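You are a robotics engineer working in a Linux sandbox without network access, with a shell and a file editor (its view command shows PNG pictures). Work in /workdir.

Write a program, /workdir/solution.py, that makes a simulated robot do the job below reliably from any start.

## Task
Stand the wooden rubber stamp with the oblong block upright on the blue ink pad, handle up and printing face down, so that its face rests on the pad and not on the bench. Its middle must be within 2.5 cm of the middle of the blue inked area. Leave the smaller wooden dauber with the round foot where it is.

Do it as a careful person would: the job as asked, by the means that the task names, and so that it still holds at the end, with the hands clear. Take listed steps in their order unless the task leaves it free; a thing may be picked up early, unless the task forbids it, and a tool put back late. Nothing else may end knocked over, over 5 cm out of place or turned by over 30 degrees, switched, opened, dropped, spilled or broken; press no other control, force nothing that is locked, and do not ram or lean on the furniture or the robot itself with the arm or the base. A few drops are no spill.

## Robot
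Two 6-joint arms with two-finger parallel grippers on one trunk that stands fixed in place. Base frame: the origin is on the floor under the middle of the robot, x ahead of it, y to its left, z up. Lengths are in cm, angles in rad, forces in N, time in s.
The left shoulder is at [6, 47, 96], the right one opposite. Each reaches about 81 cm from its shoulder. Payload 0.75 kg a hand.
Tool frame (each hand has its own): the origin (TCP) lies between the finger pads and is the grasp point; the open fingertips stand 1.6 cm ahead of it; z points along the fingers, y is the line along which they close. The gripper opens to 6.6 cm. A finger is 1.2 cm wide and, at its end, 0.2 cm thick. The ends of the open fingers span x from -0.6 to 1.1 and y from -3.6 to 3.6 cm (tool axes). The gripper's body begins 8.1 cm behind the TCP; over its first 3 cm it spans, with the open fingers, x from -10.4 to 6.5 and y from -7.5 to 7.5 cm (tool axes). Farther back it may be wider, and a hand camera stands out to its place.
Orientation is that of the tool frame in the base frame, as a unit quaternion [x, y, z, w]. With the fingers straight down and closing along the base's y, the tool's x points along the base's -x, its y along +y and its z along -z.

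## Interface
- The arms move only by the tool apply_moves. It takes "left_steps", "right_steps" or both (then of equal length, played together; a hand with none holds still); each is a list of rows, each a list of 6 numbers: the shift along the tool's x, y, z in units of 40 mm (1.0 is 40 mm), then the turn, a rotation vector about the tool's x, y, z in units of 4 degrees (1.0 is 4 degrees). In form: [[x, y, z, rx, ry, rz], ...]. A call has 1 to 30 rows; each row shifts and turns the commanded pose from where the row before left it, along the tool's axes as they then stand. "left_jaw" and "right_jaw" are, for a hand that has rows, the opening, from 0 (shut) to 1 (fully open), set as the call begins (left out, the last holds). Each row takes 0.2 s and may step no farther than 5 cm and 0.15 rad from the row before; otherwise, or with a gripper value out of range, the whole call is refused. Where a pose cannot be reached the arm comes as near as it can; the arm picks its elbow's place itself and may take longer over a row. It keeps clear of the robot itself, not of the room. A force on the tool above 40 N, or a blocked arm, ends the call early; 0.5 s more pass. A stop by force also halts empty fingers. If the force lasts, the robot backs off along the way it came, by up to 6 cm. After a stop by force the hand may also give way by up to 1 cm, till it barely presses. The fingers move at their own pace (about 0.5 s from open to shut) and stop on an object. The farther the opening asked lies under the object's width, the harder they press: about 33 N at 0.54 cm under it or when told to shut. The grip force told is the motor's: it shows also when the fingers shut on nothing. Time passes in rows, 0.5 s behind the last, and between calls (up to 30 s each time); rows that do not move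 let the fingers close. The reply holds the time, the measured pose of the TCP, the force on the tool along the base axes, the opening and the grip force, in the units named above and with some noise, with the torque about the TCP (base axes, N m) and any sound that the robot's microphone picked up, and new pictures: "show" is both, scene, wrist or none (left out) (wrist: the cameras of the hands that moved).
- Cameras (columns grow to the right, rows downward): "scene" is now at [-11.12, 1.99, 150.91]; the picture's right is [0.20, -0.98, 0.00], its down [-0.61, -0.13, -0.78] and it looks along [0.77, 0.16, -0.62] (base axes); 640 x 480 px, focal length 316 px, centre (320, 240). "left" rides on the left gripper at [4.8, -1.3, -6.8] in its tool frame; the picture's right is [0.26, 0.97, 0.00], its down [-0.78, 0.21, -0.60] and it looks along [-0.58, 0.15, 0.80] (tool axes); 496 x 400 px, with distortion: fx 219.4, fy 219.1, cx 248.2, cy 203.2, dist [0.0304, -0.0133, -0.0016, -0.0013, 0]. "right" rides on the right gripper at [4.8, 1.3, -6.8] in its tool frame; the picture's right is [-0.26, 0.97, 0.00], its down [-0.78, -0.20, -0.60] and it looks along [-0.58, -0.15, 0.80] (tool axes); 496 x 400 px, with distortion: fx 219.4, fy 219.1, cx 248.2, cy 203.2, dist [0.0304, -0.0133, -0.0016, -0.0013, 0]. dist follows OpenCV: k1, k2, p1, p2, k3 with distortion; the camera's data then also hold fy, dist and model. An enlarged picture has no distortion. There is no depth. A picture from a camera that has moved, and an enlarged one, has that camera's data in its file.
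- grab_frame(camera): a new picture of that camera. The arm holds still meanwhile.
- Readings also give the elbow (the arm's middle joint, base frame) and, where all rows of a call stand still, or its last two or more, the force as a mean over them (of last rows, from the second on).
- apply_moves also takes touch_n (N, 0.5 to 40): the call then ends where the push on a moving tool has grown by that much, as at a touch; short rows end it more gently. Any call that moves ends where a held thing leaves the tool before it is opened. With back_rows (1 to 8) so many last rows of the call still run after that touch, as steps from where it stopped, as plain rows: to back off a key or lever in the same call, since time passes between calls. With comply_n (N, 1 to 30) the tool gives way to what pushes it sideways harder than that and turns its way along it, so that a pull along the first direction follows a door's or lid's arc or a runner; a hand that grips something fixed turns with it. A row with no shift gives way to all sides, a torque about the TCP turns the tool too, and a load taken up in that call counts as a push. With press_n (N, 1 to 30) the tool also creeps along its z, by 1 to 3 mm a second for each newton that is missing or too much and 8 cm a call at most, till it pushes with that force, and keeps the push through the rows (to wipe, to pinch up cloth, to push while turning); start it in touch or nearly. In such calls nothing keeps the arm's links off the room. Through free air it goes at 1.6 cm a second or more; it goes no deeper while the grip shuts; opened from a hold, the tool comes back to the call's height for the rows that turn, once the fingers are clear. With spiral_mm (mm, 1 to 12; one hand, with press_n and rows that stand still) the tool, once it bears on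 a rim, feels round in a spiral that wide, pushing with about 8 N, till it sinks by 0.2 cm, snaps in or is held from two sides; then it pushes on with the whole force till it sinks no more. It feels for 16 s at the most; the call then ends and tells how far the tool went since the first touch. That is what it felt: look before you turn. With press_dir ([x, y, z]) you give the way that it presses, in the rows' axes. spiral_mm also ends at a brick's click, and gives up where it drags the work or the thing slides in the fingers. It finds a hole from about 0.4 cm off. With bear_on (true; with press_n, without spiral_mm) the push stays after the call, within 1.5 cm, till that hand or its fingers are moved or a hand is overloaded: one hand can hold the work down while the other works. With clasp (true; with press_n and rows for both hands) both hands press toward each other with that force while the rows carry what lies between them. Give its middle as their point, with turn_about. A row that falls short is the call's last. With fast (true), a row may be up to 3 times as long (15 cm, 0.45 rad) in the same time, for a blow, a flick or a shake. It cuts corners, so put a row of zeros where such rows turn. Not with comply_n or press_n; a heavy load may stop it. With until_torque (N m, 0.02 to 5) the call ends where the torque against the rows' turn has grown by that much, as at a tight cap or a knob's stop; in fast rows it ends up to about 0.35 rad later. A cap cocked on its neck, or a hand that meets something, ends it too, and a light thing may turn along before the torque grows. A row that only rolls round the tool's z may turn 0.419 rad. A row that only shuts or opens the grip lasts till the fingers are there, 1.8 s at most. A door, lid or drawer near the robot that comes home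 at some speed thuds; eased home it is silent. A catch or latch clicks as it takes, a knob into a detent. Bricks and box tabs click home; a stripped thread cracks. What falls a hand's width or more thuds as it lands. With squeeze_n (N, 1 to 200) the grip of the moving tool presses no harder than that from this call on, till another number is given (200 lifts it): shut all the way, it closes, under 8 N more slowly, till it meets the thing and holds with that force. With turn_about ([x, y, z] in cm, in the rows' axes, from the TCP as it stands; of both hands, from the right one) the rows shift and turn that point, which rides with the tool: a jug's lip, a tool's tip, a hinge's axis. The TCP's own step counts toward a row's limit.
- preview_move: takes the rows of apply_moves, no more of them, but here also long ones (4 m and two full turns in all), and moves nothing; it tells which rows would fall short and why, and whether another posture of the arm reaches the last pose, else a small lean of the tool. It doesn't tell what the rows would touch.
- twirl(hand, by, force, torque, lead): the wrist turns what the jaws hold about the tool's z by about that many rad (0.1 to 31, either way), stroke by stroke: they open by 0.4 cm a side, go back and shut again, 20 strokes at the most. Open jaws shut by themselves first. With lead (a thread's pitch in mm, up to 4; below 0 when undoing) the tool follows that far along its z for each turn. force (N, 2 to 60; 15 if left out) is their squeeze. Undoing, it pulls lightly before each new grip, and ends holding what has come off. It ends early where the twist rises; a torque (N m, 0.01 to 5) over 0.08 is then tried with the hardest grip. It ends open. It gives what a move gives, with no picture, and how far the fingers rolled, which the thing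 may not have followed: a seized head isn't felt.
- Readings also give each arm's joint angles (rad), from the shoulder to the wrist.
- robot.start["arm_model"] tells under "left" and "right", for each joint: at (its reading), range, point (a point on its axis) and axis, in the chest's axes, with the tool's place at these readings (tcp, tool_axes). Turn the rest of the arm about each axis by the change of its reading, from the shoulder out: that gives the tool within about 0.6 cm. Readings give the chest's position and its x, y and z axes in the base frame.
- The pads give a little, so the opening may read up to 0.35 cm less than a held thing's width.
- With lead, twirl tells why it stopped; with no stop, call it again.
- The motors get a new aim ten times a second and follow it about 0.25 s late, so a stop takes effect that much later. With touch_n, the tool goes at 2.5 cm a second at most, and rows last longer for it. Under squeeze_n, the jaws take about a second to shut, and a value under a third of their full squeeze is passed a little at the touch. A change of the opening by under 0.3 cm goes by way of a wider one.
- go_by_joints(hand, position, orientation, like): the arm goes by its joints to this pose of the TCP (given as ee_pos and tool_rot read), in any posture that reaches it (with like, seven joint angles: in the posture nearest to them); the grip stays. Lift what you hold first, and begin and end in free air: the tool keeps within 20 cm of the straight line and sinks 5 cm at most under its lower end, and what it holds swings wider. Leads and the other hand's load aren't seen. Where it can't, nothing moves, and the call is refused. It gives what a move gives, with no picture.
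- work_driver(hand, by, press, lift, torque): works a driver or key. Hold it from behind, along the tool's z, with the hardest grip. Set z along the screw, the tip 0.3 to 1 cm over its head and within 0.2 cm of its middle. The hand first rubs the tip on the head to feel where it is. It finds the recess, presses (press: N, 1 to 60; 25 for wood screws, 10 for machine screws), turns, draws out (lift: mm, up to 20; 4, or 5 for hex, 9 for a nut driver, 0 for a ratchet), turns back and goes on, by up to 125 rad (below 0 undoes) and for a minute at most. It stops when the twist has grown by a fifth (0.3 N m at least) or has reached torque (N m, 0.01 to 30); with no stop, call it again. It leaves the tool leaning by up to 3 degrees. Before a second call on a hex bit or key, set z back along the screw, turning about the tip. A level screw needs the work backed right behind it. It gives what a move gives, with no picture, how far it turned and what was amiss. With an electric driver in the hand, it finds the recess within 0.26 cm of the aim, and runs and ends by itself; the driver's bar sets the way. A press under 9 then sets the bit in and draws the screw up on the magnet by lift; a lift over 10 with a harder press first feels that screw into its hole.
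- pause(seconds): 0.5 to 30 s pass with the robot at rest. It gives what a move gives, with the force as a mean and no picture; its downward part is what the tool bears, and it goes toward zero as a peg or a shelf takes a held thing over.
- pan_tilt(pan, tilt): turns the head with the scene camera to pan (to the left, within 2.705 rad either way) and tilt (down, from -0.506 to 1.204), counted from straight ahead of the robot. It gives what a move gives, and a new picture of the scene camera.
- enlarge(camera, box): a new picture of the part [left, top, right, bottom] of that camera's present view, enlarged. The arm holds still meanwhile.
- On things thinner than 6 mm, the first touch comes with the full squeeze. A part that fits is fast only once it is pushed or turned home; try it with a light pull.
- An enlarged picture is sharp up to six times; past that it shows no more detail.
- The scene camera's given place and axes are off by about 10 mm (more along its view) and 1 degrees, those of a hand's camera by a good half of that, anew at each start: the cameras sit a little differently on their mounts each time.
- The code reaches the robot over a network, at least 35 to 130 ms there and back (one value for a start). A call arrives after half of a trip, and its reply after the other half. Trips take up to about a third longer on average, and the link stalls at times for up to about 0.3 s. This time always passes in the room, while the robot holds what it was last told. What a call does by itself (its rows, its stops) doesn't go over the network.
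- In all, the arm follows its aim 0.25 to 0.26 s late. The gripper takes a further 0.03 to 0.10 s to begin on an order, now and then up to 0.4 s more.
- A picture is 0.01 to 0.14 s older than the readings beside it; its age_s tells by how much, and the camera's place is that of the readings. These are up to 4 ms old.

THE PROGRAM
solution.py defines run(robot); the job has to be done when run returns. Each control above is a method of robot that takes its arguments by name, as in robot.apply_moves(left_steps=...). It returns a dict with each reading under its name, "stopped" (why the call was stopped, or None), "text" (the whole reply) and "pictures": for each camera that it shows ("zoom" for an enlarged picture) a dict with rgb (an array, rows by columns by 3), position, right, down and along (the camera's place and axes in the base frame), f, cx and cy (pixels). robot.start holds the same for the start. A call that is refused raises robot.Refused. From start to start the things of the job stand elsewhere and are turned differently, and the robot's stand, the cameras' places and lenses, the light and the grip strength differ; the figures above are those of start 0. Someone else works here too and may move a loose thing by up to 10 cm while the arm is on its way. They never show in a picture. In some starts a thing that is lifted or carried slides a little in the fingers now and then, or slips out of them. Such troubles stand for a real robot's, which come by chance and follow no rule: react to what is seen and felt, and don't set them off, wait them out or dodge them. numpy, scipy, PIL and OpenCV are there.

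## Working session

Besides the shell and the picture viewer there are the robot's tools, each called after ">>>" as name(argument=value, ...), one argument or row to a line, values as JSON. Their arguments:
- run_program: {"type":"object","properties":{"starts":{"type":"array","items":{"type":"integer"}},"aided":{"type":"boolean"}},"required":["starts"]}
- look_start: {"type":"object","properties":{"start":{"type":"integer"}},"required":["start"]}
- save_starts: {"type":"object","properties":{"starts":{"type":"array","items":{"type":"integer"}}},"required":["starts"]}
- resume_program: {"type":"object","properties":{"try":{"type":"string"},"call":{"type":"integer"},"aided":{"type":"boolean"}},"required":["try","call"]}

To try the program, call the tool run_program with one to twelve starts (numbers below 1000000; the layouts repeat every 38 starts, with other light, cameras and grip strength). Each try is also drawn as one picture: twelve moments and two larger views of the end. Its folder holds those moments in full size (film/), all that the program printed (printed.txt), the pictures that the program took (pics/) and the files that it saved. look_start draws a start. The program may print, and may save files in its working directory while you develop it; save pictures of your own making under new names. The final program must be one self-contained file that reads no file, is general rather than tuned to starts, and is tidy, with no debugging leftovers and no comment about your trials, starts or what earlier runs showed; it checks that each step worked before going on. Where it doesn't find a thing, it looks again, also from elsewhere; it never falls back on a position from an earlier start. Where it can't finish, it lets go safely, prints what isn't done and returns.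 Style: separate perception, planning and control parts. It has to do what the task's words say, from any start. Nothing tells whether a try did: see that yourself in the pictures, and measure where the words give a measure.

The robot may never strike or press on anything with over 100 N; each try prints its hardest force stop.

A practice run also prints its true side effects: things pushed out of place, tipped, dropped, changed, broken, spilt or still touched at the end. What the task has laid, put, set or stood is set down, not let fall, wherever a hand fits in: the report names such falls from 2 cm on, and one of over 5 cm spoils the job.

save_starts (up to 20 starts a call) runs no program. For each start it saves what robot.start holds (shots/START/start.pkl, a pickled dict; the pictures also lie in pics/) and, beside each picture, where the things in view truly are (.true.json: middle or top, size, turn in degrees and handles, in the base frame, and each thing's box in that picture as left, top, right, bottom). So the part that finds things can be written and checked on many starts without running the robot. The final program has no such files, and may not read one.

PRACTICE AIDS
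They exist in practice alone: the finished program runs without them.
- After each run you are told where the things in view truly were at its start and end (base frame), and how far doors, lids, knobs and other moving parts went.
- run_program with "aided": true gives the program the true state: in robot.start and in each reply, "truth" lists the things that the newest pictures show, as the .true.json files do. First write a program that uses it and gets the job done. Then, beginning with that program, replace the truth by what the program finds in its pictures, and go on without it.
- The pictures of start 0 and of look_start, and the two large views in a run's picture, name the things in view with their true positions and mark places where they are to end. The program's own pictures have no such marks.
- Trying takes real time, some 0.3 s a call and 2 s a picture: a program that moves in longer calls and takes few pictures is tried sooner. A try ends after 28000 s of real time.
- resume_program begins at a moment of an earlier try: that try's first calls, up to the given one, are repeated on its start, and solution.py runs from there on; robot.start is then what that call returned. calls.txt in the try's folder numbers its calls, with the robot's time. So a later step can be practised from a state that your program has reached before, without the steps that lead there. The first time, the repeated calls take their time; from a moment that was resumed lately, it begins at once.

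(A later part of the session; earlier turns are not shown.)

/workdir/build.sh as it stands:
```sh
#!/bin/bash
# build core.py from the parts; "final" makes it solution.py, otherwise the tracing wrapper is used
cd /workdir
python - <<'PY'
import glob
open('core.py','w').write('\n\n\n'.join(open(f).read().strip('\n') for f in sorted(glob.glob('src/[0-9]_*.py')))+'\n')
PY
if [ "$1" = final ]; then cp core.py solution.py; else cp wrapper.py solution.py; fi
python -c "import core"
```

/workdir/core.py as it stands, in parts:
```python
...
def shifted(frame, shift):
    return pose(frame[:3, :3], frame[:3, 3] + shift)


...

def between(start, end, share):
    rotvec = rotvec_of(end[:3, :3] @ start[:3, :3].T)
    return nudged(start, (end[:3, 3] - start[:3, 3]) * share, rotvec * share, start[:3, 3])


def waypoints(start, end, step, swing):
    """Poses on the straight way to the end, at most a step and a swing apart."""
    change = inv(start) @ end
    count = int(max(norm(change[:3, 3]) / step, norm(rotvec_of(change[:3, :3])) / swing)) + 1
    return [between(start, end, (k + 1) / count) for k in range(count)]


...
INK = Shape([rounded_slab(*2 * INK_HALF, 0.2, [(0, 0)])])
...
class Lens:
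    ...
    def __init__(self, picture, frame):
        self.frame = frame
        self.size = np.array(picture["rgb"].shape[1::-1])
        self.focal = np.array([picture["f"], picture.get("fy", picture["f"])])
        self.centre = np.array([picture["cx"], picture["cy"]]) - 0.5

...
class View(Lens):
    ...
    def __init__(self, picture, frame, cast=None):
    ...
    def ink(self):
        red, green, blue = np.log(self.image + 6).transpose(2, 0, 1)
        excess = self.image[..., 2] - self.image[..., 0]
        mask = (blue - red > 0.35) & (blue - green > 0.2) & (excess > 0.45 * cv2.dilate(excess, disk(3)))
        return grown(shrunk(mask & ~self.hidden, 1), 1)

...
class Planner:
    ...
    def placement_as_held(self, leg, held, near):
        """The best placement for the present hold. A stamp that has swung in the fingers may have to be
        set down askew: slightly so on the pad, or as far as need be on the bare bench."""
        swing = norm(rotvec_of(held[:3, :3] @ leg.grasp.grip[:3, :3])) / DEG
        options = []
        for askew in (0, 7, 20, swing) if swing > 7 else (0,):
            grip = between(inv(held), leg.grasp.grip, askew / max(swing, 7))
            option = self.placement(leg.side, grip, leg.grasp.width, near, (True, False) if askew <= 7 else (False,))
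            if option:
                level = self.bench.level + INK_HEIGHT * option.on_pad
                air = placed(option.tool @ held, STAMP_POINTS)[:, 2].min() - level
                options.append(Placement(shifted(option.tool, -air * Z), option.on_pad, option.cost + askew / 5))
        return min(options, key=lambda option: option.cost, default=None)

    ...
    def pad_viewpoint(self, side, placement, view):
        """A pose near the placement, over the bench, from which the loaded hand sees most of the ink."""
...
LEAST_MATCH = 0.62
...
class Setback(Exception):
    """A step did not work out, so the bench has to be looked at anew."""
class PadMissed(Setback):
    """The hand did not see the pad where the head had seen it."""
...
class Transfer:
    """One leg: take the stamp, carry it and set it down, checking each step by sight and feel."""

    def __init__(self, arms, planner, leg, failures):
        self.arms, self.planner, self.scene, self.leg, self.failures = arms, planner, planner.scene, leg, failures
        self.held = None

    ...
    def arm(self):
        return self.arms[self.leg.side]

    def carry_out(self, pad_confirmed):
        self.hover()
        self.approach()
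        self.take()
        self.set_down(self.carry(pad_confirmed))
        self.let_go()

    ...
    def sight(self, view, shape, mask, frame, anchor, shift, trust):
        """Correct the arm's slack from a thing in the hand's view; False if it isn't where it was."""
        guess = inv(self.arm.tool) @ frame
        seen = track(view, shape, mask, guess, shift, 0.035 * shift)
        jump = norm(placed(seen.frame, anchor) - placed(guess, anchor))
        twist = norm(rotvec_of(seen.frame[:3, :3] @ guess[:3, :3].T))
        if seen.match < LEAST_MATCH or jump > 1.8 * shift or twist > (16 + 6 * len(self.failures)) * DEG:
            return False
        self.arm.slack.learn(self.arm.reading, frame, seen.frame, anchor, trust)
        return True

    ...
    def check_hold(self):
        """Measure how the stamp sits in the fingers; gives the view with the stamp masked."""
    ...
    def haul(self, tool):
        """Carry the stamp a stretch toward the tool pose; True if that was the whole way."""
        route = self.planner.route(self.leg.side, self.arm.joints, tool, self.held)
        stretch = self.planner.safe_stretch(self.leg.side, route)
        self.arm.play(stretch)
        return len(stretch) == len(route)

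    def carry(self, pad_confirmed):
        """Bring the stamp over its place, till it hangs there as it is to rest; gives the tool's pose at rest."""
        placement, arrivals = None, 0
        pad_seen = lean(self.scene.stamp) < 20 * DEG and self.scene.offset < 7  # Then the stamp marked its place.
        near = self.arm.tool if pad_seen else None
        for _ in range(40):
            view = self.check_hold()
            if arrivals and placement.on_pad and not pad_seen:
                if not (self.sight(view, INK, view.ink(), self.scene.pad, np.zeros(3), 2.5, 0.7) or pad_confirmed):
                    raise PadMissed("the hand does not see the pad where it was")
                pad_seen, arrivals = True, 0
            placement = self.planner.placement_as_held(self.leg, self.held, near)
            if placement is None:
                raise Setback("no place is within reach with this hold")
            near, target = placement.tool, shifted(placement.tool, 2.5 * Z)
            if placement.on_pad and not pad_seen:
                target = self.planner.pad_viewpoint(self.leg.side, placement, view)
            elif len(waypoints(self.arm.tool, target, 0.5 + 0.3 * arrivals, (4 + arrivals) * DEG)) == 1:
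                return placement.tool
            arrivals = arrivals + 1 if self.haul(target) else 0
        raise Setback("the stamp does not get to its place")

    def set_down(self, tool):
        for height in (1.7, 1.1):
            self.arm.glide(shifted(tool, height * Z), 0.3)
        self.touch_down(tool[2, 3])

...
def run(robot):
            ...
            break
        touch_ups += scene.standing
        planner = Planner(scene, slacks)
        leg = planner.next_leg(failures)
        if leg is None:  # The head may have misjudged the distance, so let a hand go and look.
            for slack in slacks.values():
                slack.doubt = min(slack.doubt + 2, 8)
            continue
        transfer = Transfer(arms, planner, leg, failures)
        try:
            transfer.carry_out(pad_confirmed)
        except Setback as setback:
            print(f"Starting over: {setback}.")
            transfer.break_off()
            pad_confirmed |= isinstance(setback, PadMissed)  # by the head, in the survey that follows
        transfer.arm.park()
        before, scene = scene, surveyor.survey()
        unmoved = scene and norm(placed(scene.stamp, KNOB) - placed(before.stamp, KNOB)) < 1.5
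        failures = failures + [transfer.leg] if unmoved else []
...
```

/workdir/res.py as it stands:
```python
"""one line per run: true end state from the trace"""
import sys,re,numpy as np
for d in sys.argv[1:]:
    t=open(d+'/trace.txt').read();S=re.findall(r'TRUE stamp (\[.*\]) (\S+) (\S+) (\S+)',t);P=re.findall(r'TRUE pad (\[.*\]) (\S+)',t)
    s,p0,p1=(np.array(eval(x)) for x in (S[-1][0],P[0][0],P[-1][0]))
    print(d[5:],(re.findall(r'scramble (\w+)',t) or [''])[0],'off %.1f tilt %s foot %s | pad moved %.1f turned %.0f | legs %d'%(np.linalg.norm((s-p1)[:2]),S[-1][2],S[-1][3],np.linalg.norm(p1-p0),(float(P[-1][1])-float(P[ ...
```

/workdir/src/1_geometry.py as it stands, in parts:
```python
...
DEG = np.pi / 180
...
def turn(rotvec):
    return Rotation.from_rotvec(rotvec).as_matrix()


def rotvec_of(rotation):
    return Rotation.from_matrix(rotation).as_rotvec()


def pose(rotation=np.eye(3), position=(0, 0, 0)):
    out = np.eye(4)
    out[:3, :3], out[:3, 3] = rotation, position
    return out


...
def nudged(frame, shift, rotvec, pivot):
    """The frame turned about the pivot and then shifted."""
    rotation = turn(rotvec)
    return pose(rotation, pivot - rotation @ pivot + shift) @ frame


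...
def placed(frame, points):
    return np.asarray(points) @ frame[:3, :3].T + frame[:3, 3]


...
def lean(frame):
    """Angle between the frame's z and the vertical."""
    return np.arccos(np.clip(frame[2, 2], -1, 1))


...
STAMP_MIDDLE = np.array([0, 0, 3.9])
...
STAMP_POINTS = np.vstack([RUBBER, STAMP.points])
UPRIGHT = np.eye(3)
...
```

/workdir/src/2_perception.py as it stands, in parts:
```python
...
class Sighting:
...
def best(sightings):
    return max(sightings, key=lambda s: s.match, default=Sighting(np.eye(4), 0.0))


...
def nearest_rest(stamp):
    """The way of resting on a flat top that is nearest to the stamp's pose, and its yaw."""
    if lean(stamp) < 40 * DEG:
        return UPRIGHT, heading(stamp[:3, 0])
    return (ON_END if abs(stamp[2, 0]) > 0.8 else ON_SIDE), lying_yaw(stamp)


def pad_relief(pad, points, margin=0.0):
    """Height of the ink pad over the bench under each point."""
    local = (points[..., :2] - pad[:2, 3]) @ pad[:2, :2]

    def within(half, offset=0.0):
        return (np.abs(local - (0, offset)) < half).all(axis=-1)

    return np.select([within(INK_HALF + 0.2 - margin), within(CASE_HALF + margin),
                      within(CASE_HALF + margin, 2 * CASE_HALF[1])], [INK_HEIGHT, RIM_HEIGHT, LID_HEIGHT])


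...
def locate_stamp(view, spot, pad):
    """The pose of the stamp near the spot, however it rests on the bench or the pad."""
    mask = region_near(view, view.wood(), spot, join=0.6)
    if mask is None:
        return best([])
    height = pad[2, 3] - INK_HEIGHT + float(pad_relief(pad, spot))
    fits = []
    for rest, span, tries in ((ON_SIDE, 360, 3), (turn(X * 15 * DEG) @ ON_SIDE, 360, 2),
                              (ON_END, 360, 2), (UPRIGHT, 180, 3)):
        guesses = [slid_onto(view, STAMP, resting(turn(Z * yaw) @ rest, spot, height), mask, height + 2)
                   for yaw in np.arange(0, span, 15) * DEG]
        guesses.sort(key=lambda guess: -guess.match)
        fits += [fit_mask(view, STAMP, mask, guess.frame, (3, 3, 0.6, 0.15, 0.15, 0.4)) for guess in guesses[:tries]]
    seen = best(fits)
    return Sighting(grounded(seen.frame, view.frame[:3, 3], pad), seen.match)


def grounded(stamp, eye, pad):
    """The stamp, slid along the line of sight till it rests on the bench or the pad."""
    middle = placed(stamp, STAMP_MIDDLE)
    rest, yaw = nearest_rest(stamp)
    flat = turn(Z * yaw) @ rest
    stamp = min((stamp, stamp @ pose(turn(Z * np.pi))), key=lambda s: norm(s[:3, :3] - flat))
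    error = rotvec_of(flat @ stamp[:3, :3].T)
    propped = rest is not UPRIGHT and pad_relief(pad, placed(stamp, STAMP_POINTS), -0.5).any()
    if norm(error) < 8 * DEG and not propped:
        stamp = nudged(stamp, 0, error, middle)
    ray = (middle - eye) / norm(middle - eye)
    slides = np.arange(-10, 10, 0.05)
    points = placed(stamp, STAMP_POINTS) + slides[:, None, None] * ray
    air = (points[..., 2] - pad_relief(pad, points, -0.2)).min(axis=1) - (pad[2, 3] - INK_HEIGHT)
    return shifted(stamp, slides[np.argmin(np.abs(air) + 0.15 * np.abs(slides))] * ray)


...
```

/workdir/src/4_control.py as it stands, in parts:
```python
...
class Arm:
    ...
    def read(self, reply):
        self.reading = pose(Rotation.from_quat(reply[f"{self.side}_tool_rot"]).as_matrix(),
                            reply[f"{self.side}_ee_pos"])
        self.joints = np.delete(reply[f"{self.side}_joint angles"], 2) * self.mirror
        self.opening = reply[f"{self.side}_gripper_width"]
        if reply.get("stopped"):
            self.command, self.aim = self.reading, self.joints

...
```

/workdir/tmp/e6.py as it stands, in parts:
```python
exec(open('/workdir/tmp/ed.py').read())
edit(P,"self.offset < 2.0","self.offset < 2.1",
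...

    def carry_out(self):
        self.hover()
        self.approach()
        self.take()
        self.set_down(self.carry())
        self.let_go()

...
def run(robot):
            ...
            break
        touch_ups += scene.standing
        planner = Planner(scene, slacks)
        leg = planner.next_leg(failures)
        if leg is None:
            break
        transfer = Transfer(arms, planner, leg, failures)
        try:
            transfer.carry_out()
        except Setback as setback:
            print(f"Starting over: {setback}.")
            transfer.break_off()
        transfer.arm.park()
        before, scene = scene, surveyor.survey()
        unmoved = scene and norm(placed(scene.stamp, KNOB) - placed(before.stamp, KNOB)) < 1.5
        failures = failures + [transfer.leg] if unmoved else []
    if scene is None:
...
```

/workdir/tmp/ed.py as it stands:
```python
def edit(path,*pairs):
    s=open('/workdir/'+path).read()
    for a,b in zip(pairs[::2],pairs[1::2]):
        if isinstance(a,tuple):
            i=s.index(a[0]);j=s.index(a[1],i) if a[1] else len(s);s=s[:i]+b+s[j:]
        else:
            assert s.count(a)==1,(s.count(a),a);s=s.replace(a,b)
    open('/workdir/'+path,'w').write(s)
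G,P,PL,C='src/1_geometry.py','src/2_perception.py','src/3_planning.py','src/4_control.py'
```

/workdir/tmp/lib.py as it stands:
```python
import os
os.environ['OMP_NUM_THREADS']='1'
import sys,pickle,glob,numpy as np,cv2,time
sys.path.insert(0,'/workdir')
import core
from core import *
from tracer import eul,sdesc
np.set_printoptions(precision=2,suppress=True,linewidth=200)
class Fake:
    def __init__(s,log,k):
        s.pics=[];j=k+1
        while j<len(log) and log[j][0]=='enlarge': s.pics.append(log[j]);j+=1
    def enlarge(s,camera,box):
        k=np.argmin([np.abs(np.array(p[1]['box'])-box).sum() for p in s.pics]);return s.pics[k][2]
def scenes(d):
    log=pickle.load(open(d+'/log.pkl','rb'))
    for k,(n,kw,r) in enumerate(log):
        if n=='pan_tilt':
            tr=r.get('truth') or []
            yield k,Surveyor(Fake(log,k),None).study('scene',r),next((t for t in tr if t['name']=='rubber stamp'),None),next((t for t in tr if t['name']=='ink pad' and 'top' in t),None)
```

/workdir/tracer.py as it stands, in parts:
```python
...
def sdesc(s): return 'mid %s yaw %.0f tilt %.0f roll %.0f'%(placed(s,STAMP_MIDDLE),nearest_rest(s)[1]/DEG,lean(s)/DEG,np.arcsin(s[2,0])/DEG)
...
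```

View /workdir/tmp/m.jpg

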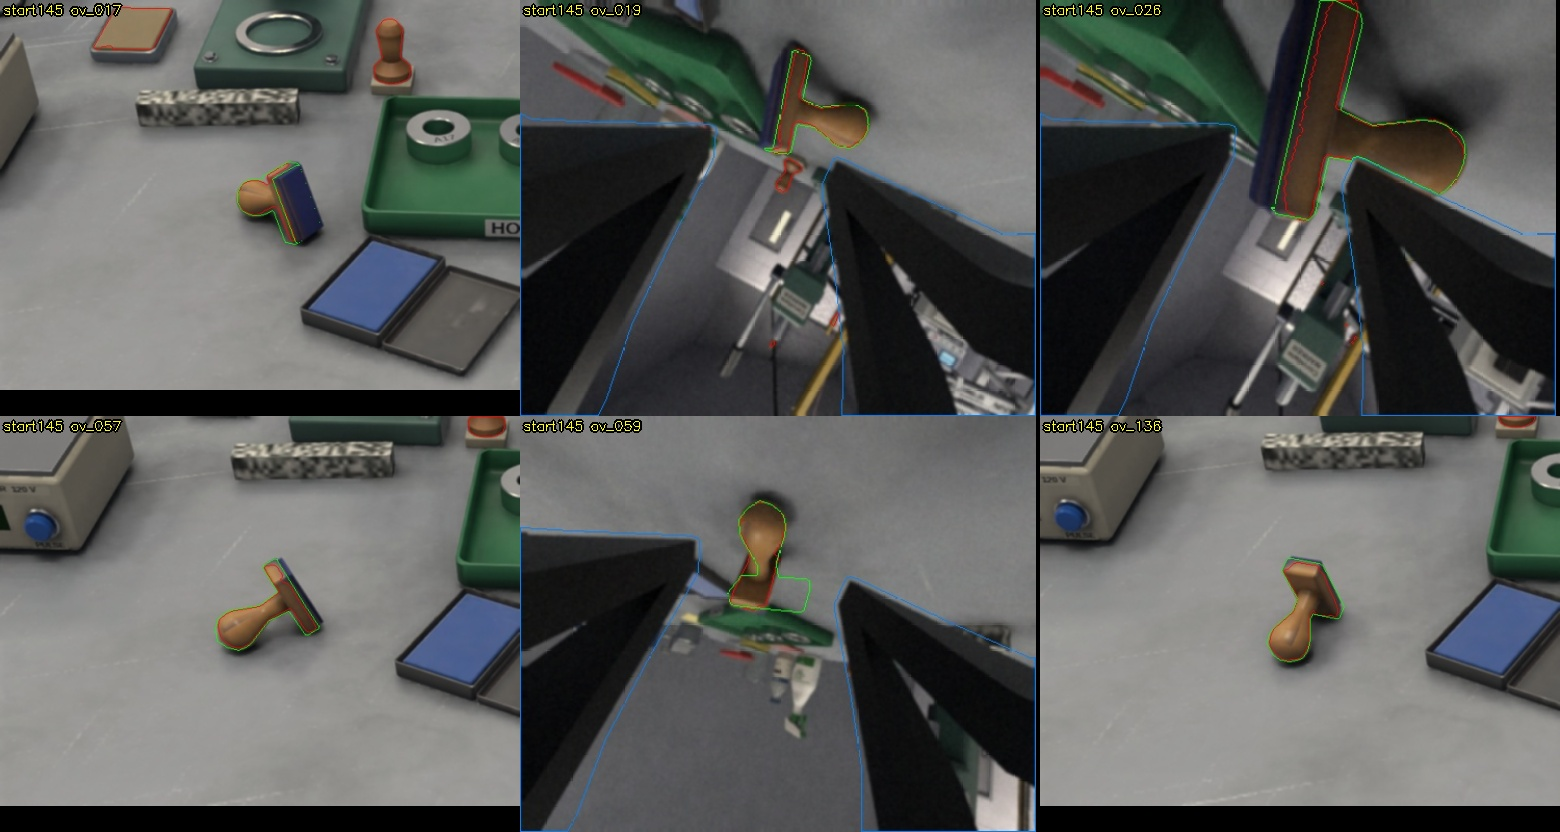

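```bash
cd /workdir && python - <<'EOF'
exec(open('/workdir/tmp/ed.py').read())
edit(P,
'''def pad_relief(''','''def settling(stamp):
    """The turn (a rotation vector) that would bring the stamp to rest on a flat top."""
    rest, yaw = nearest_rest(stamp)
    return rotvec_of(turn(Z * yaw) @ rest @ stamp[:3, :3].T)


def right_way_round(stamp):
    """The stamp looks the same after half a turn about its handle; this gives the pose nearer to its rest."""
    return min((stamp, stamp @ pose(turn(Z * np.pi))), key=lambda frame: norm(settling(frame)))


def pad_relief(''',
'''    seen = best(fits)
    return Sighting(grounded(seen.frame, view.frame[:3, 3], pad), seen.match)
''','''    fits = [Sighting(right_way_round(fit.frame), fit.match) for fit in fits]
    seen = max(fits, key=lambda fit: fit.match - np.interp(norm(settling(fit.frame)) / DEG, (6, 14), (0, 0.05)))
    return Sighting(grounded(seen.frame, view.frame[:3, 3], pad), seen.match)
''',
('    middle = placed(stamp, STAMP_MIDDLE)\n    rest, yaw = nearest_rest(stamp)','    ray = (middle - eye)'),
'''    middle = placed(stamp, STAMP_MIDDLE)
    propped = nearest_rest(stamp)[0] is not UPRIGHT and pad_relief(pad, placed(stamp, STAMP_POINTS), -0.5).any()
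    if norm(settling(stamp)) < 8 * DEG and not propped:
        stamp = nudged(stamp, 0, settling(stamp), middle)
''')
EOF
./build.sh; cat > tmp/surv.py <<'EOF'
exec(open('/workdir/tmp/lib.py').read())
from multiprocessing import Pool
def one(d):
    out=[];last=None
    try:
        for i,(k,sc,ts,tp) in enumerate(scenes(d)):
            if i>4: break
            if ts is None or tp is None: continue
            if sc is None: out.append('%s %d NONE'%(d,k));continue
            e=(placed(sc.stamp,STAMP_MIDDLE)-sc.pad[:3,3])-(np.array(ts['centre'])-tp['top'])
            bad=norm(e)>1.0 or abs(lean(sc.stamp)/DEG-ts['tilt'])>6
            if bad or ts['tilt'] not in (0,1,89,90): out.append('%s %s %d %s err %s true tilt %s foot %s'%('BAD' if bad else '   ',d[5:],k,sdesc(sc.stamp),e,ts['tilt'],ts['foot_top_z'][0]))
    except Exception as ex: out.append('%s EXC %r'%(d,ex))
    return out
ds=[d[:-8] for p in sys.argv[1:] for d in sorted(glob.glob(p+'/log.pkl'))]
for o in Pool(2).imap(one,ds):
    for l in o: print(l,flush=True)
EOF
time python tmp/surv.py 'runs/01[4-9]*' 'runs/02*'
```

```text
    014_start33 11 mid [56.31 14.52 85.01] yaw 30 tilt 91 roll -5 err [ 0.21 -0.15  0.1 ] true tilt 93 foot 85.0
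    014_start35 48 mid [54.66 15.32 85.  ] yaw -247 tilt 108 roll -1 err [ 0.25 -0.04  0.13] true tilt 107 foot 84.5
    014_start39 11 mid [60.39 -3.73 87.35] yaw 62 tilt 94 roll 2 err [0.   0.07 0.17] true tilt 91 foot 86.2
    014_start40 19 mid [56.76  9.77 88.31] yaw -9 tilt 94 roll 18 err [-0.17 -0.02  0.12] true tilt 94 foot 84.5
    014_start52 11 mid [57.   -6.14 87.92] yaw -0 tilt 82 roll 11 err [-0.02 -0.03  0.09] true tilt 81 foot 84.9
    014_start52 57 mid [58.72 -4.71 90.35] yaw 71 tilt 0 roll -0 err [ 0.41  0.06 -0.11] true tilt 3 foot 86.4
    016_start41 59 mid [66.31 18.32 89.56] yaw 29 tilt 0 roll 0 err [ 0.43  0.18 -0.09] true tilt 2 foot 86.4
    016_start43 11 mid [58.36  2.43 83.96] yaw -0 tilt 74 roll -1 err [ 0.36 -0.11  0.05] true tilt 73 foot 84.8
    016_start43 39 mid [61.39 -7.42 84.69] yaw -190 tilt 55 roll 1 err [ 0.64 -0.16  0.02] true tilt 55 foot 84.8
    016_start45 41 mid [63.3  33.71 86.62] yaw 10 tilt 97 roll -15 err [0.05 0.19 0.06] true tilt 99 foot 83.9
    016_start47 47 mid [54.2   6.24 86.93] yaw 88 tilt 98 roll 10 err [-0.08  0.02  0.09] true tilt 96 foot 84.3
    016_start50 84 mid [60.81  6.02 90.46] yaw 162 tilt 0 roll 0 err [ 0.43  0.08 -0.12] true tilt 3 foot 86.4
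    016_start51 11 mid [66.27 -4.95 86.54] yaw 0 tilt 86 roll -2 err [ 0.07 -0.13  0.14] true tilt 86 foot 84.9
    016_start51 100 mid [58.14 -5.11 89.87] yaw 119 tilt 0 roll 0 err [ 0.42 -0.07 -0.12] true tilt 4 foot 86.4
    016_start54 11 mid [ 56.41 -13.15  86.46] yaw -6 tilt 86 roll -2 err [-0.07 -0.13  0.12] true tilt 85 foot 84.9
BAD 016_start54 36 mid [ 55.53 -31.23  89.7 ] yaw -110 tilt 97 roll 5 err [-0.58  0.22  0.57] true tilt 89 foot 87.9
    016_start57 11 mid [63.37 -0.06 86.49] yaw 4 tilt 87 roll 1 err [ 0.29 -0.07  0.1 ] true tilt 86 foot 84.9
    016_start57 41 mid [65.58 -0.98 86.57] yaw -18 tilt 85 roll -1 err [ 0.15 -0.06  0.14] true tilt 85 foot 84.9
    016_start57 150 mid [56.3   4.37 89.88] yaw 109 tilt 0 roll -0 err [ 0.34 -0.02 -0.11] true tilt 3 foot 86.4
    016_start59 11 mid [68.16 -3.79 86.68] yaw -3 tilt 92 roll -14 err [ 0.18 -0.14  0.04] true tilt 94 foot 84.5
    016_start59 89 mid [60.94  3.23 87.1 ] yaw -12 tilt 101 roll -6 err [0.31 0.05 0.07] true tilt 103 foot 84.7
    016_start67 46 mid [60.42 12.13 89.22] yaw 51 tilt 16 roll -11 err [0.44 0.02 0.03] true tilt 15 foot 84.9
    017_start51 11 mid [66.16 -4.94 86.62] yaw 0 tilt 85 roll -2 err [ 0.04 -0.12  0.17] true tilt 86 foot 84.9
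    017_start51 114 mid [57.83 -4.43 89.93] yaw 102 tilt 9 roll 0 err [ 0.11 -0.09  0.07] true tilt 6 foot 86.4
    017_start57 11 mid [63.37 -0.06 86.49] yaw 4 tilt 87 roll 1 err [ 0.29 -0.07  0.1 ] true tilt 86 foot 84.9
    017_start57 96 mid [55.92  4.62 89.95] yaw 109 tilt 0 roll 0 err [ 0.29  0.02 -0.1 ] true tilt 3 foot 86.4
    017_start59 11 mid [68.07 -3.79 86.75] yaw -3 tilt 92 roll -16 err [ 0.07 -0.14  0.12] true tilt 94 foot 84.5
    017_start59 38 mid [68.11 -3.8  86.72] yaw -3 tilt 92 roll -16 err [ 0.1  -0.14  0.1 ] true tilt 94 foot 84.5
    017_start59 108 mid [55.47 -2.68 89.9 ] yaw 111 tilt 0 roll 0 err [ 0.45 -0.   -0.12] true tilt 3 foot 86.4
    017_start67 42 mid [58.47 13.57 87.33] yaw 28 tilt 103 roll -74 err [ 0.76  0.04 -0.23] true tilt 103 foot 83.6
    017_start67 53 mid [58.4  13.56 87.39] yaw 28 tilt 103 roll -74 err [ 0.77  0.03 -0.24] true tilt 103 foot 83.6
    017_start67 65 mid [58.51 13.57 87.3 ] yaw 28 tilt 103 roll -73 err [ 0.78  0.05 -0.24] true tilt 103 foot 83.6
    017_start67 76 mid [58.46 13.56 87.35] yaw 28 tilt 103 roll -74 err [ 0.79  0.04 -0.26] true tilt 103 foot 83.6
    017_start92 11 mid [ 58.13 -12.21  86.53] yaw -4 tilt 86 roll -3 err [0.12 0.01 0.16] true tilt 85 foot 84.9
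    017_start97 11 mid [70.8  -4.52 87.75] yaw -4 tilt 92 roll -14 err [ 0.35 -0.23  0.03] true tilt 94 foot 84.5
    017_start97 42 mid [ 65.19 -19.65  91.51] yaw 43 tilt 109 roll -71 err [-0.7   0.07  0.48] true tilt 108 foot 86.1
    017_start97 68 mid [ 77.15 -10.35  88.23] yaw -74 tilt 109 roll -71 err [ 0.2  -0.33  0.16] true tilt 108 foot 83.1
    021_start128 13 mid [55.22 -6.97 87.43] yaw -1 tilt 82 roll 9 err [ 0.02 -0.03  0.04] true tilt 81 foot 84.9
    021_start130 13 mid [ 57.84 -11.8   87.04] yaw -4 tilt 86 roll -3 err [-0.05  0.02  0.16] true tilt 85 foot 84.9
runs/021_start130 63 NONE
    021_start133 13 mid [61.89 -3.54 86.75] yaw 3 tilt 87 roll 1 err [ 0.23 -0.14  0.13] true tilt 86 foot 84.9
    021_start135 13 mid [67.4  -5.02 86.32] yaw -2 tilt 92 roll -15 err [ 0.03 -0.03  0.07] true tilt 94 foot 84.5
    021_start145 37 mid [68.69 11.28 87.37] yaw -23 tilt 96 roll -84 err [0.11 0.   0.08] true tilt 97 foot 84.7
    021_start173 13 mid [69.51 -3.94 84.46] yaw -2 tilt 91 roll -14 err [ 0.14 -0.08  0.05] true tilt 94 foot 84.5
    022_start128 13 mid [55.22 -6.98 87.45] yaw -1 tilt 82 roll 10 err [ 0.01 -0.03  0.05] true tilt 81 foot 84.9
    022_start128 61 mid [56.76 -3.04 89.95] yaw 75 tilt 0 roll 0 err [ 0.42  0.07 -0.09] true tilt 2 foot 86.4
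    022_start130 13 mid [ 57.83 -11.81  87.07] yaw -4 tilt 86 roll -2 err [-0.03  0.03  0.15] true tilt 85 foot 84.9
    022_start145 51 mid [68.73 12.8  88.79] yaw 27 tilt 0 roll 0 err [ 0.54  0.19 -0.11] true tilt 2 foot 86.4
    022_start145 78 mid [78.84 23.31 85.78] yaw -39 tilt 109 roll -71 err [ 0.15 -0.03  0.16] true tilt 108 foot 83.1
    022_start145 90 mid [78.84 23.31 85.78] yaw -39 tilt 109 roll -71 err [ 0.16 -0.02  0.15] true tilt 108 foot 83.1
    022_start145 116 mid [81.22 21.93 85.75] yaw -49 tilt 109 roll -71 err [0.28 0.09 0.17] true tilt 108 foot 83.1
    023_start145 13 mid [78.81 23.3  85.8 ] yaw -39 tilt 109 roll -71 err [ 0.15 -0.03  0.16] true tilt 108 foot 83.1
    023_start145 53 mid [69.87 30.34 85.87] yaw 29 tilt 109 roll -71 err [0.38 0.12 0.16] true tilt 108 foot 83.1
    023_start145 65 mid [69.93 30.35 85.8 ] yaw 27 tilt 109 roll -71 err [0.39 0.12 0.15] true tilt 108 foot 83.1
    023_start145 77 mid [70.   30.4  85.79] yaw 26 tilt 109 roll -71 err [0.44 0.16 0.15] true tilt 108 foot 83.1
    023_start145 89 mid [69.93 30.35 85.79] yaw 27 tilt 108 roll -70 err [0.4  0.12 0.14] true tilt 108 foot 83.1
real	1m51.748s
user	3m32.492s
sys	0m2.296s
```

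```bash
cd /workdir && python - <<'EOF'
exec(open('/workdir/tmp/ed.py').read())
edit(G,
'''def between(start''','''def twist(first, second):
    """Angle between the orientations of two frames."""
    return norm(rotvec_of(first[:3, :3] @ second[:3, :3].T))


def between(start''',
'''    change = inv(start) @ end
    count = int(max(norm(change[:3, 3]) / step, norm(rotvec_of(change[:3, :3])) / swing)) + 1
''','''    count = int(max(norm(end[:3, 3] - start[:3, 3]) / step, twist(start, end) / swing)) + 1
''')
edit(PL,'swing = norm(rotvec_of(held[:3, :3] @ leg.grasp.grip[:3, :3])) / DEG','swing = twist(inv(held), leg.grasp.grip) / DEG')
edit(C,
'''        twist = norm(rotvec_of(seen.frame[:3, :3] @ guess[:3, :3].T))
        if seen.match < LEAST_MATCH or jump > 1.8 * shift or twist > (16 + 6 * len(self.failures)) * DEG:
''','''        turned = twist(seen.frame, guess) > (16 + 6 * len(self.failures)) * DEG
        if seen.match < LEAST_MATCH or jump > 1.8 * shift or turned:
''',
('    def carry(self, pad_confirmed)','    def set_down'),
'''    def sight_pad(self, view):
        if not (self.sight(view, INK, view.ink(), self.scene.pad, np.zeros(3), 2.5, 0.7) or self.pad_confirmed):
            raise PadMissed("the hand does not see the pad where it was")

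    def carry(self):
        """Bring the stamp over its place, till it hangs there as it is to rest; gives the tool's pose at rest.

        The slack changes with the posture, so the pad is sighted with the hand turned as it will be at the end.
        """
        standing = lean(self.scene.stamp) < 20 * DEG and self.scene.offset < 7
        near = sighted_from = self.arm.tool if standing else None  # A stamp on the pad has marked its place.
        placement, arrivals = None, 0
        for _ in range(40):
            view = self.check_hold()
            if arrivals and placement.on_pad and sighted_from is None:
                self.sight_pad(view)
                sighted_from, arrivals = placement.tool, 0
            placement = self.planner.placement_as_held(self.leg, self.held, near)
            if placement is None:
                raise Setback("no place is within reach with this hold")
            if sighted_from is not None and twist(sighted_from, placement.tool) > 45 * DEG:
                sighted_from = None
            near, target = placement.tool, shifted(placement.tool, 2.5 * Z)
            if placement.on_pad and sighted_from is None:
                target = self.planner.pad_viewpoint(self.leg.side, placement, view)
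            elif len(waypoints(self.arm.tool, target, 0.5 + 0.3 * arrivals, (4 + arrivals) * DEG)) == 1:
                return placement.tool
            arrivals = arrivals + 1 if self.haul(target) else 0
        raise Setback("the stamp does not get to its place")

''',
'''    def __init__(self, arms, planner, leg, failures):
        self.arms, self.planner, self.scene, self.leg, self.failures = arms, planner, planner.scene, leg, failures
''','''    def __init__(self, arms, planner, leg, failures, pad_confirmed):
        self.arms, self.planner, self.scene, self.leg = arms, planner, planner.scene, leg
        self.failures, self.pad_confirmed = failures, pad_confirmed
''',
'def carry_out(self, pad_confirmed)','def carry_out(self)',
'self.carry(pad_confirmed)','self.carry()',
'Transfer(arms, planner, leg, failures)','Transfer(arms, planner, leg, failures, pad_confirmed)',
'transfer.carry_out(pad_confirmed)','transfer.carry_out()')
EOF
./build.sh && awk 'length>120' core.py; ls scramble.txt; df -h /workdir | tail -1
```

```text
/dev/vda        252G  7.6G   74G  10% /ls: cannot access 'scramble.txt': No such file or directory
```

>>> run_program(
  starts=[145,200],
  aided=true,
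)

```text
start 145: the program ran to its end; ended at 167 s after 114 calls; force stops 0; side effects: none; picture: runs/024_start145/film.png
truly, at the start (base frame, cm): rubber stamp middle [62.0, -3.7, 86.6], turned 0.0 degrees; ink pad top [68.7, 14.1, 86.4], turned 156.0 degrees
truly, at the end (base frame, cm): rubber stamp middle [68.3, 13.9, 90.3], turned -112.0 degrees; ink pad top [68.7, 14.1, 86.4], turned 156.0 degrees; surface plate middle [63.0, -23.8, 86.5], turned -90.0 degrees
truly, parts that move: press ram slides from 0 (shut) to 45 (open) mm: -0 at the start, -0 to -0 on the way, -0 at the end; demagnetizer switch turns from 0 (shut) to 60 (open) degrees: 0 at the start, 0 to 0 on the way, 0 at the end
Starting over: the stamp is not where it was.
Done: the stamp stands on the pad, 0.1 cm from the middle of the ink.

start 200: the program ran to its end; ended at 184 s after 122 calls; force stops 4, the hardest at 40 N; side effects: none; picture: runs/024_start200/film.png
truly, at the start (base frame, cm): rubber stamp middle [65.3, -6.0, 86.6], turned 0.0 degrees; ink pad top [64.1, 17.3, 86.4], turned 77.0 degrees
truly, at the end (base frame, cm): rubber stamp middle [64.2, 17.4, 90.3], turned -98.0 degrees; ink pad top [64.1, 17.3, 86.4], turned 77.0 degrees
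Starting over: the stamp is not where it was.
Done: the stamp stands on the pad, 0.4 cm from the middle of the ink.
```

>>> run_program(
  starts=[201,202,203,204,205,206,207,208,209,210,211,212],
  aided=true,
)

```text
start 201: the program ran to its end; ended at 156 s after 96 calls; force stops 0; side effects: none; picture: runs/025_start201/film.png
truly, at the start (base frame, cm): rubber stamp middle [64.6, -6.0, 86.6], turned 0.0 degrees; ink pad top [65.0, 11.6, 86.4], turned -71.0 degrees
truly, at the end (base frame, cm): rubber stamp middle [64.8, 12.1, 90.3], turned -89.0 degrees; ink pad top [65.0, 11.6, 86.4], turned -71.0 degrees; surface plate middle [65.6, -26.0, 86.5], turned -90.0 degrees
truly, parts that move: pulse button slides from 0 (shut) to 4 (open) mm: -0 at the start, -0 to -0 on the way, -0 at the end
Done: the stamp stands on the pad, 0.6 cm from the middle of the ink.

start 202: the program ran to its end; ended at 153 s after 101 calls; force stops 2, the hardest at 40 N; side effects: none; picture: runs/025_start202/film.png
truly, at the start (base frame, cm): rubber stamp middle [58.2, -11.0, 86.6], turned 0.0 degrees; ink pad top [58.1, 9.3, 86.4], turned -163.0 degrees; surface plate middle [59.2, -31.0, 86.5], turned -90.0 degrees; ink pad middle [59.2, 5.9, 85.8], turned -163.0 degrees
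truly, at the end (base frame, cm): rubber stamp middle [57.9, 9.4, 90.3], turned -147.0 degrees; ink pad top [58.1, 9.3, 86.4], turned -163.0 degrees; surface plate middle [59.2, -31.0, 86.5], turned -90.0 degrees
truly, parts that move: pulse button slides from 0 (shut) to 4 (open) mm: -0 at the start, -0 to -0 on the way, -0 at the end
Done: the stamp stands on the pad, 0.2 cm from the middle of the ink.

start 203: the program ran to its end; ended at 150 s after 99 calls; force stops 0; side effects: none; picture: runs/025_start203/film.png
truly, at the start (base frame, cm): rubber stamp middle [67.0, -5.0, 86.8], turned 1.0 degrees; ink pad top [59.8, -2.4, 86.4], turned -77.0 degrees
truly, at the end (base frame, cm): rubber stamp middle [59.2, -2.6, 90.3], turned -62.0 degrees; ink pad top [59.7, -2.2, 86.4], turned -77.0 degrees
truly, parts that move: vice jaw slides from 0 (shut) to 80 (open) mm: -0 at the start, -0 to -0 on the way, -0 at the end; vice screw bar turns from 0 (shut) to 200 (open) degrees: -0 at the start, -0 to -0 on the way, -0 at the end
Done: the stamp stands on the pad, 0.5 cm from the middle of the ink.

start 204: the program ran to its end; ended at 215 s after 137 calls; force stops 0; side effects: none; picture: runs/025_start204/film.png
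truly, at the start (base frame, cm): rubber stamp middle [56.6, -4.5, 87.6], turned -1.0 degrees; ink pad top [56.8, -2.1, 86.4], turned -12.0 degrees; surface plate middle [57.6, -26.0, 86.5], turned -90.0 degrees; ink pad middle [57.6, 1.5, 85.8], turned -12.0 degrees
truly, at the end (base frame, cm): rubber stamp middle [57.1, -2.8, 90.3], turned -27.0 degrees; ink pad top [56.9, -2.0, 86.4], turned -12.0 degrees; surface plate middle [57.6, -26.0, 86.5], turned -90.0 degrees
truly, parts that move: vice jaw slides from 0 (shut) to 80 (open) mm: -0 at the start, -0 to -0 on the way, -0 at the end; vice screw bar turns from 0 (shut) to 200 (open) degrees: -0 at the start, -0 to -0 on the way, -0 at the end
Done: the stamp stands on the pad, 1.0 cm from the middle of the ink.

start 205: the program ran to its end; ended at 84 s after 63 calls; force stops 0; side effects: none; picture: runs/025_start205/film.png
truly, at the start (base frame, cm): rubber stamp middle [57.4, -5.9, 86.6], turned 0.0 degrees; ink pad top [55.6, 14.0, 86.4], turned 156.0 degrees; ink pad middle [54.1, 10.7, 85.8], turned 156.0 degrees; surface plate middle [58.4, -26.0, 86.5], turned -90.0 degrees
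truly, at the end (base frame, cm): rubber stamp middle [55.7, 14.7, 90.3], turned -42.0 degrees; ink pad top [55.6, 14.0, 86.4], turned 156.0 degrees; surface plate middle [58.4, -26.0, 86.5], turned -90.0 degrees
truly, parts that move: pulse button slides from 0 (shut) to 4 (open) mm: -0 at the start, -0 to -0 on the way, -0 at the end
Done: the stamp stands on the pad, 0.7 cm from the middle of the ink.

start 206: the program ran to its end; ended at 165 s after 115 calls; force stops 0; side effects: none; picture: runs/025_start206/film.png
truly, at the start (base frame, cm): rubber stamp middle [58.0, -13.2, 86.8], turned -4.0 degrees; ink pad top [52.1, -3.9, 86.4], turned -129.0 degrees; ink pad middle [54.9, -6.2, 85.8], turned -129.0 degrees; surface plate middle [58.4, -26.0, 86.5], turned -90.0 degrees
truly, at the end (base frame, cm): rubber stamp middle [52.6, -4.4, 90.3], turned -109.0 degrees; ink pad top [52.1, -3.9, 86.4], turned -129.0 degrees; surface plate middle [58.4, -26.0, 86.5], turned -90.0 degrees
truly, parts that move: vice jaw slides from 0 (shut) to 80 (open) mm: -0 at the start, -0 to -0 on the way, -0 at the end; vice screw bar turns from 0 (shut) to 200 (open) degrees: -0 at the start, -0 to -0 on the way, -0 at the end
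Done: the stamp stands on the pad, 0.8 cm from the middle of the ink.

start 207: the program ran to its end; ended at 267 s after 178 calls; force stops 0; side effects: none; picture: runs/025_start207/film.png
truly, at the start (base frame, cm): rubber stamp middle [57.2, -11.8, 86.6], turned 1.0 degrees; ink pad top [56.6, -2.0, 86.4], turned -99.0 degrees; surface plate middle [58.2, -31.0, 86.5], turned -90.0 degrees
truly, at the end (base frame, cm): rubber stamp middle [56.1, -2.2, 90.3], turned -84.0 degrees; ink pad top [56.6, -2.0, 86.4], turned -99.0 degrees; surface plate middle [58.2, -31.0, 86.5], turned -90.0 degrees
truly, parts that move: vice jaw slides from 0 (shut) to 80 (open) mm: -0 at the start, -0 to -0 on the way, -0 at the end; vice screw bar turns from 0 (shut) to 200 (open) degrees: -0 at the start, -0 to -0 on the way, -0 at the end
Starting over: the stamp is not where it was.
Done: the stamp stands on the pad, 0.3 cm from the middle of the ink.

start 208: the program ran to its end; ended at 158 s after 111 calls; force stops 5, the hardest at 40 N; side effects: none; picture: runs/025_start208/film.png
truly, at the start (base frame, cm): rubber stamp middle [69.1, -1.0, 86.6], turned 0.0 degrees; ink pad top [66.8, 16.8, 86.4], turned -148.0 degrees
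truly, at the end (base frame, cm): rubber stamp middle [66.7, 17.2, 90.3], turned 42.0 degrees; ink pad top [66.8, 16.8, 86.4], turned -148.0 degrees
Done: the stamp stands on the pad, 0.5 cm from the middle of the ink.

start 209: the program ran to its end; ended at 197 s after 124 calls; force stops 0; side effects: none; picture: runs/025_start209/film.png
truly, at the start (base frame, cm): rubber stamp middle [61.8, -1.7, 86.8], turned 4.0 degrees; ink pad top [56.3, 1.8, 86.4], turned -87.0 degrees; ink pad middle [59.9, 2.0, 85.8], turned -87.0 degrees
truly, at the end (base frame, cm): rubber stamp middle [55.7, 1.5, 90.3], turned -70.0 degrees; ink pad top [56.5, 1.8, 86.4], turned -86.0 degrees
truly, parts that move: vice jaw slides from 0 (shut) to 80 (open) mm: -0 at the start, -0 to -0 on the way, -0 at the end; vice screw bar turns from 0 (shut) to 200 (open) degrees: -0 at the start, -0 to -0 on the way, -0 at the end
Starting over: the stamp is not where it was.
Done: the stamp stands on the pad, 0.5 cm from the middle of the ink.

start 210: the program ran to its end; ended at 109 s after 68 calls; force stops 0; side effects: none; picture: runs/025_start210/film.png
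truly, at the start (base frame, cm): rubber stamp middle [59.3, 14.0, 86.6], turned 0.0 degrees; ink pad top [65.5, 24.4, 86.4], turned 28.0 degrees; surface plate middle [60.3, -6.0, 86.5], turned -90.0 degrees
truly, at the end (base frame, cm): rubber stamp middle [65.2, 24.3, 90.3], turned -146.0 degrees; ink pad top [65.5, 24.4, 86.4], turned 28.0 degrees; ink pad middle [63.8, 27.6, 85.8], turned 28.0 degrees
Starting over: the stamp is not where it was.
Done: the stamp stands on the pad, 0.1 cm from the middle of the ink.

start 211: the program ran to its end; ended at 138 s after 93 calls; force stops 0; side effects: none; picture: runs/025_start211/film.png
truly, at the start (base frame, cm): rubber stamp middle [68.0, -4.4, 87.1], turned -5.0 degrees; ink pad top [59.0, -4.7, 86.4], turned -62.0 degrees; ink pad middle [62.2, -3.0, 85.8], turned -62.0 degrees; surface plate middle [65.8, -21.0, 86.5], turned -90.0 degrees
truly, at the end (base frame, cm): rubber stamp middle [58.1, -4.2, 90.3], turned -62.0 degrees; ink pad top [58.6, -4.2, 86.4], turned -57.0 degrees
truly, parts that move: vice jaw slides from 0 (shut) to 80 (open) mm: -0 at the start, -0 to -0 on the way, -0 at the end; vice screw bar turns from 0 (shut) to 200 (open) degrees: -0 at the start, -0 to -0 on the way, -0 at the end
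Done: the stamp stands on the pad, 0.4 cm from the middle of the ink.

start 212: the program ran to its end; ended at 89 s after 62 calls; force stops 0; side effects: none; picture: runs/025_start212/film.png
truly, at the start (base frame, cm): rubber stamp middle [58.8, -5.4, 86.8], turned 9.0 degrees; ink pad top [53.5, 3.2, 86.4], turned -159.0 degrees; ink pad middle [54.8, -0.2, 85.8], turned -159.0 degrees; surface plate middle [59.8, -26.0, 86.5], turned -90.0 degrees
truly, at the end (base frame, cm): rubber stamp middle [53.7, 3.4, 90.3], turned -154.0 degrees; ink pad top [53.6, 3.2, 86.4], turned -158.0 degrees; surface plate middle [59.8, -26.0, 86.5], turned -90.0 degrees
Done: the stamp stands on the pad, 0.6 cm from the middle of the ink.
```

```bash
cd /workdir; python res.py runs/024_* runs/025_*
```

```text
024_start145  off 0.4 tilt 0 foot 86.4 | pad moved 0.0 turned 0 | legs 2 ['the stamp is not where it ']
024_start200  off 0.1 tilt 0 foot 86.4 | pad moved 0.0 turned 0 | legs 2 ['the stamp is not where it ']
025_start201  off 0.5 tilt 0 foot 86.4 | pad moved 0.0 turned 0 | legs 2 []
025_start202  off 0.2 tilt 0 foot 86.4 | pad moved 0.0 turned 0 | legs 2 []
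025_start203  off 0.6 tilt 0 foot 86.4 | pad moved 0.2 turned 0 | legs 2 []
025_start204  off 0.8 tilt 0 foot 86.4 | pad moved 0.1 turned 0 | legs 2 []
025_start205  off 0.7 tilt 0 foot 86.4 | pad moved 0.0 turned 0 | legs 1 []
025_start206  off 0.7 tilt 0 foot 86.4 | pad moved 0.0 turned 0 | legs 2 []
025_start207  off 0.5 tilt 0 foot 86.4 | pad moved 0.0 turned 0 | legs 3 ['the stamp is not where it ']
025_start208  off 0.4 tilt 0 foot 86.4 | pad moved 0.0 turned 0 | legs 2 []
025_start209  off 0.9 tilt 0 foot 86.4 | pad moved 0.2 turned 1 | legs 2 ['the stamp is not where it ']
025_start210  off 0.3 tilt 0 foot 86.4 | pad moved 0.0 turned 0 | legs 1 ['the stamp is not where it ']
025_start211  off 0.5 tilt 0 foot 86.4 | pad moved 0.6 turned 5 | legs 2 []
025_start212  off 0.2 tilt 0 foot 86.4 | pad moved 0.1 turned 1 | legs 1 []
```

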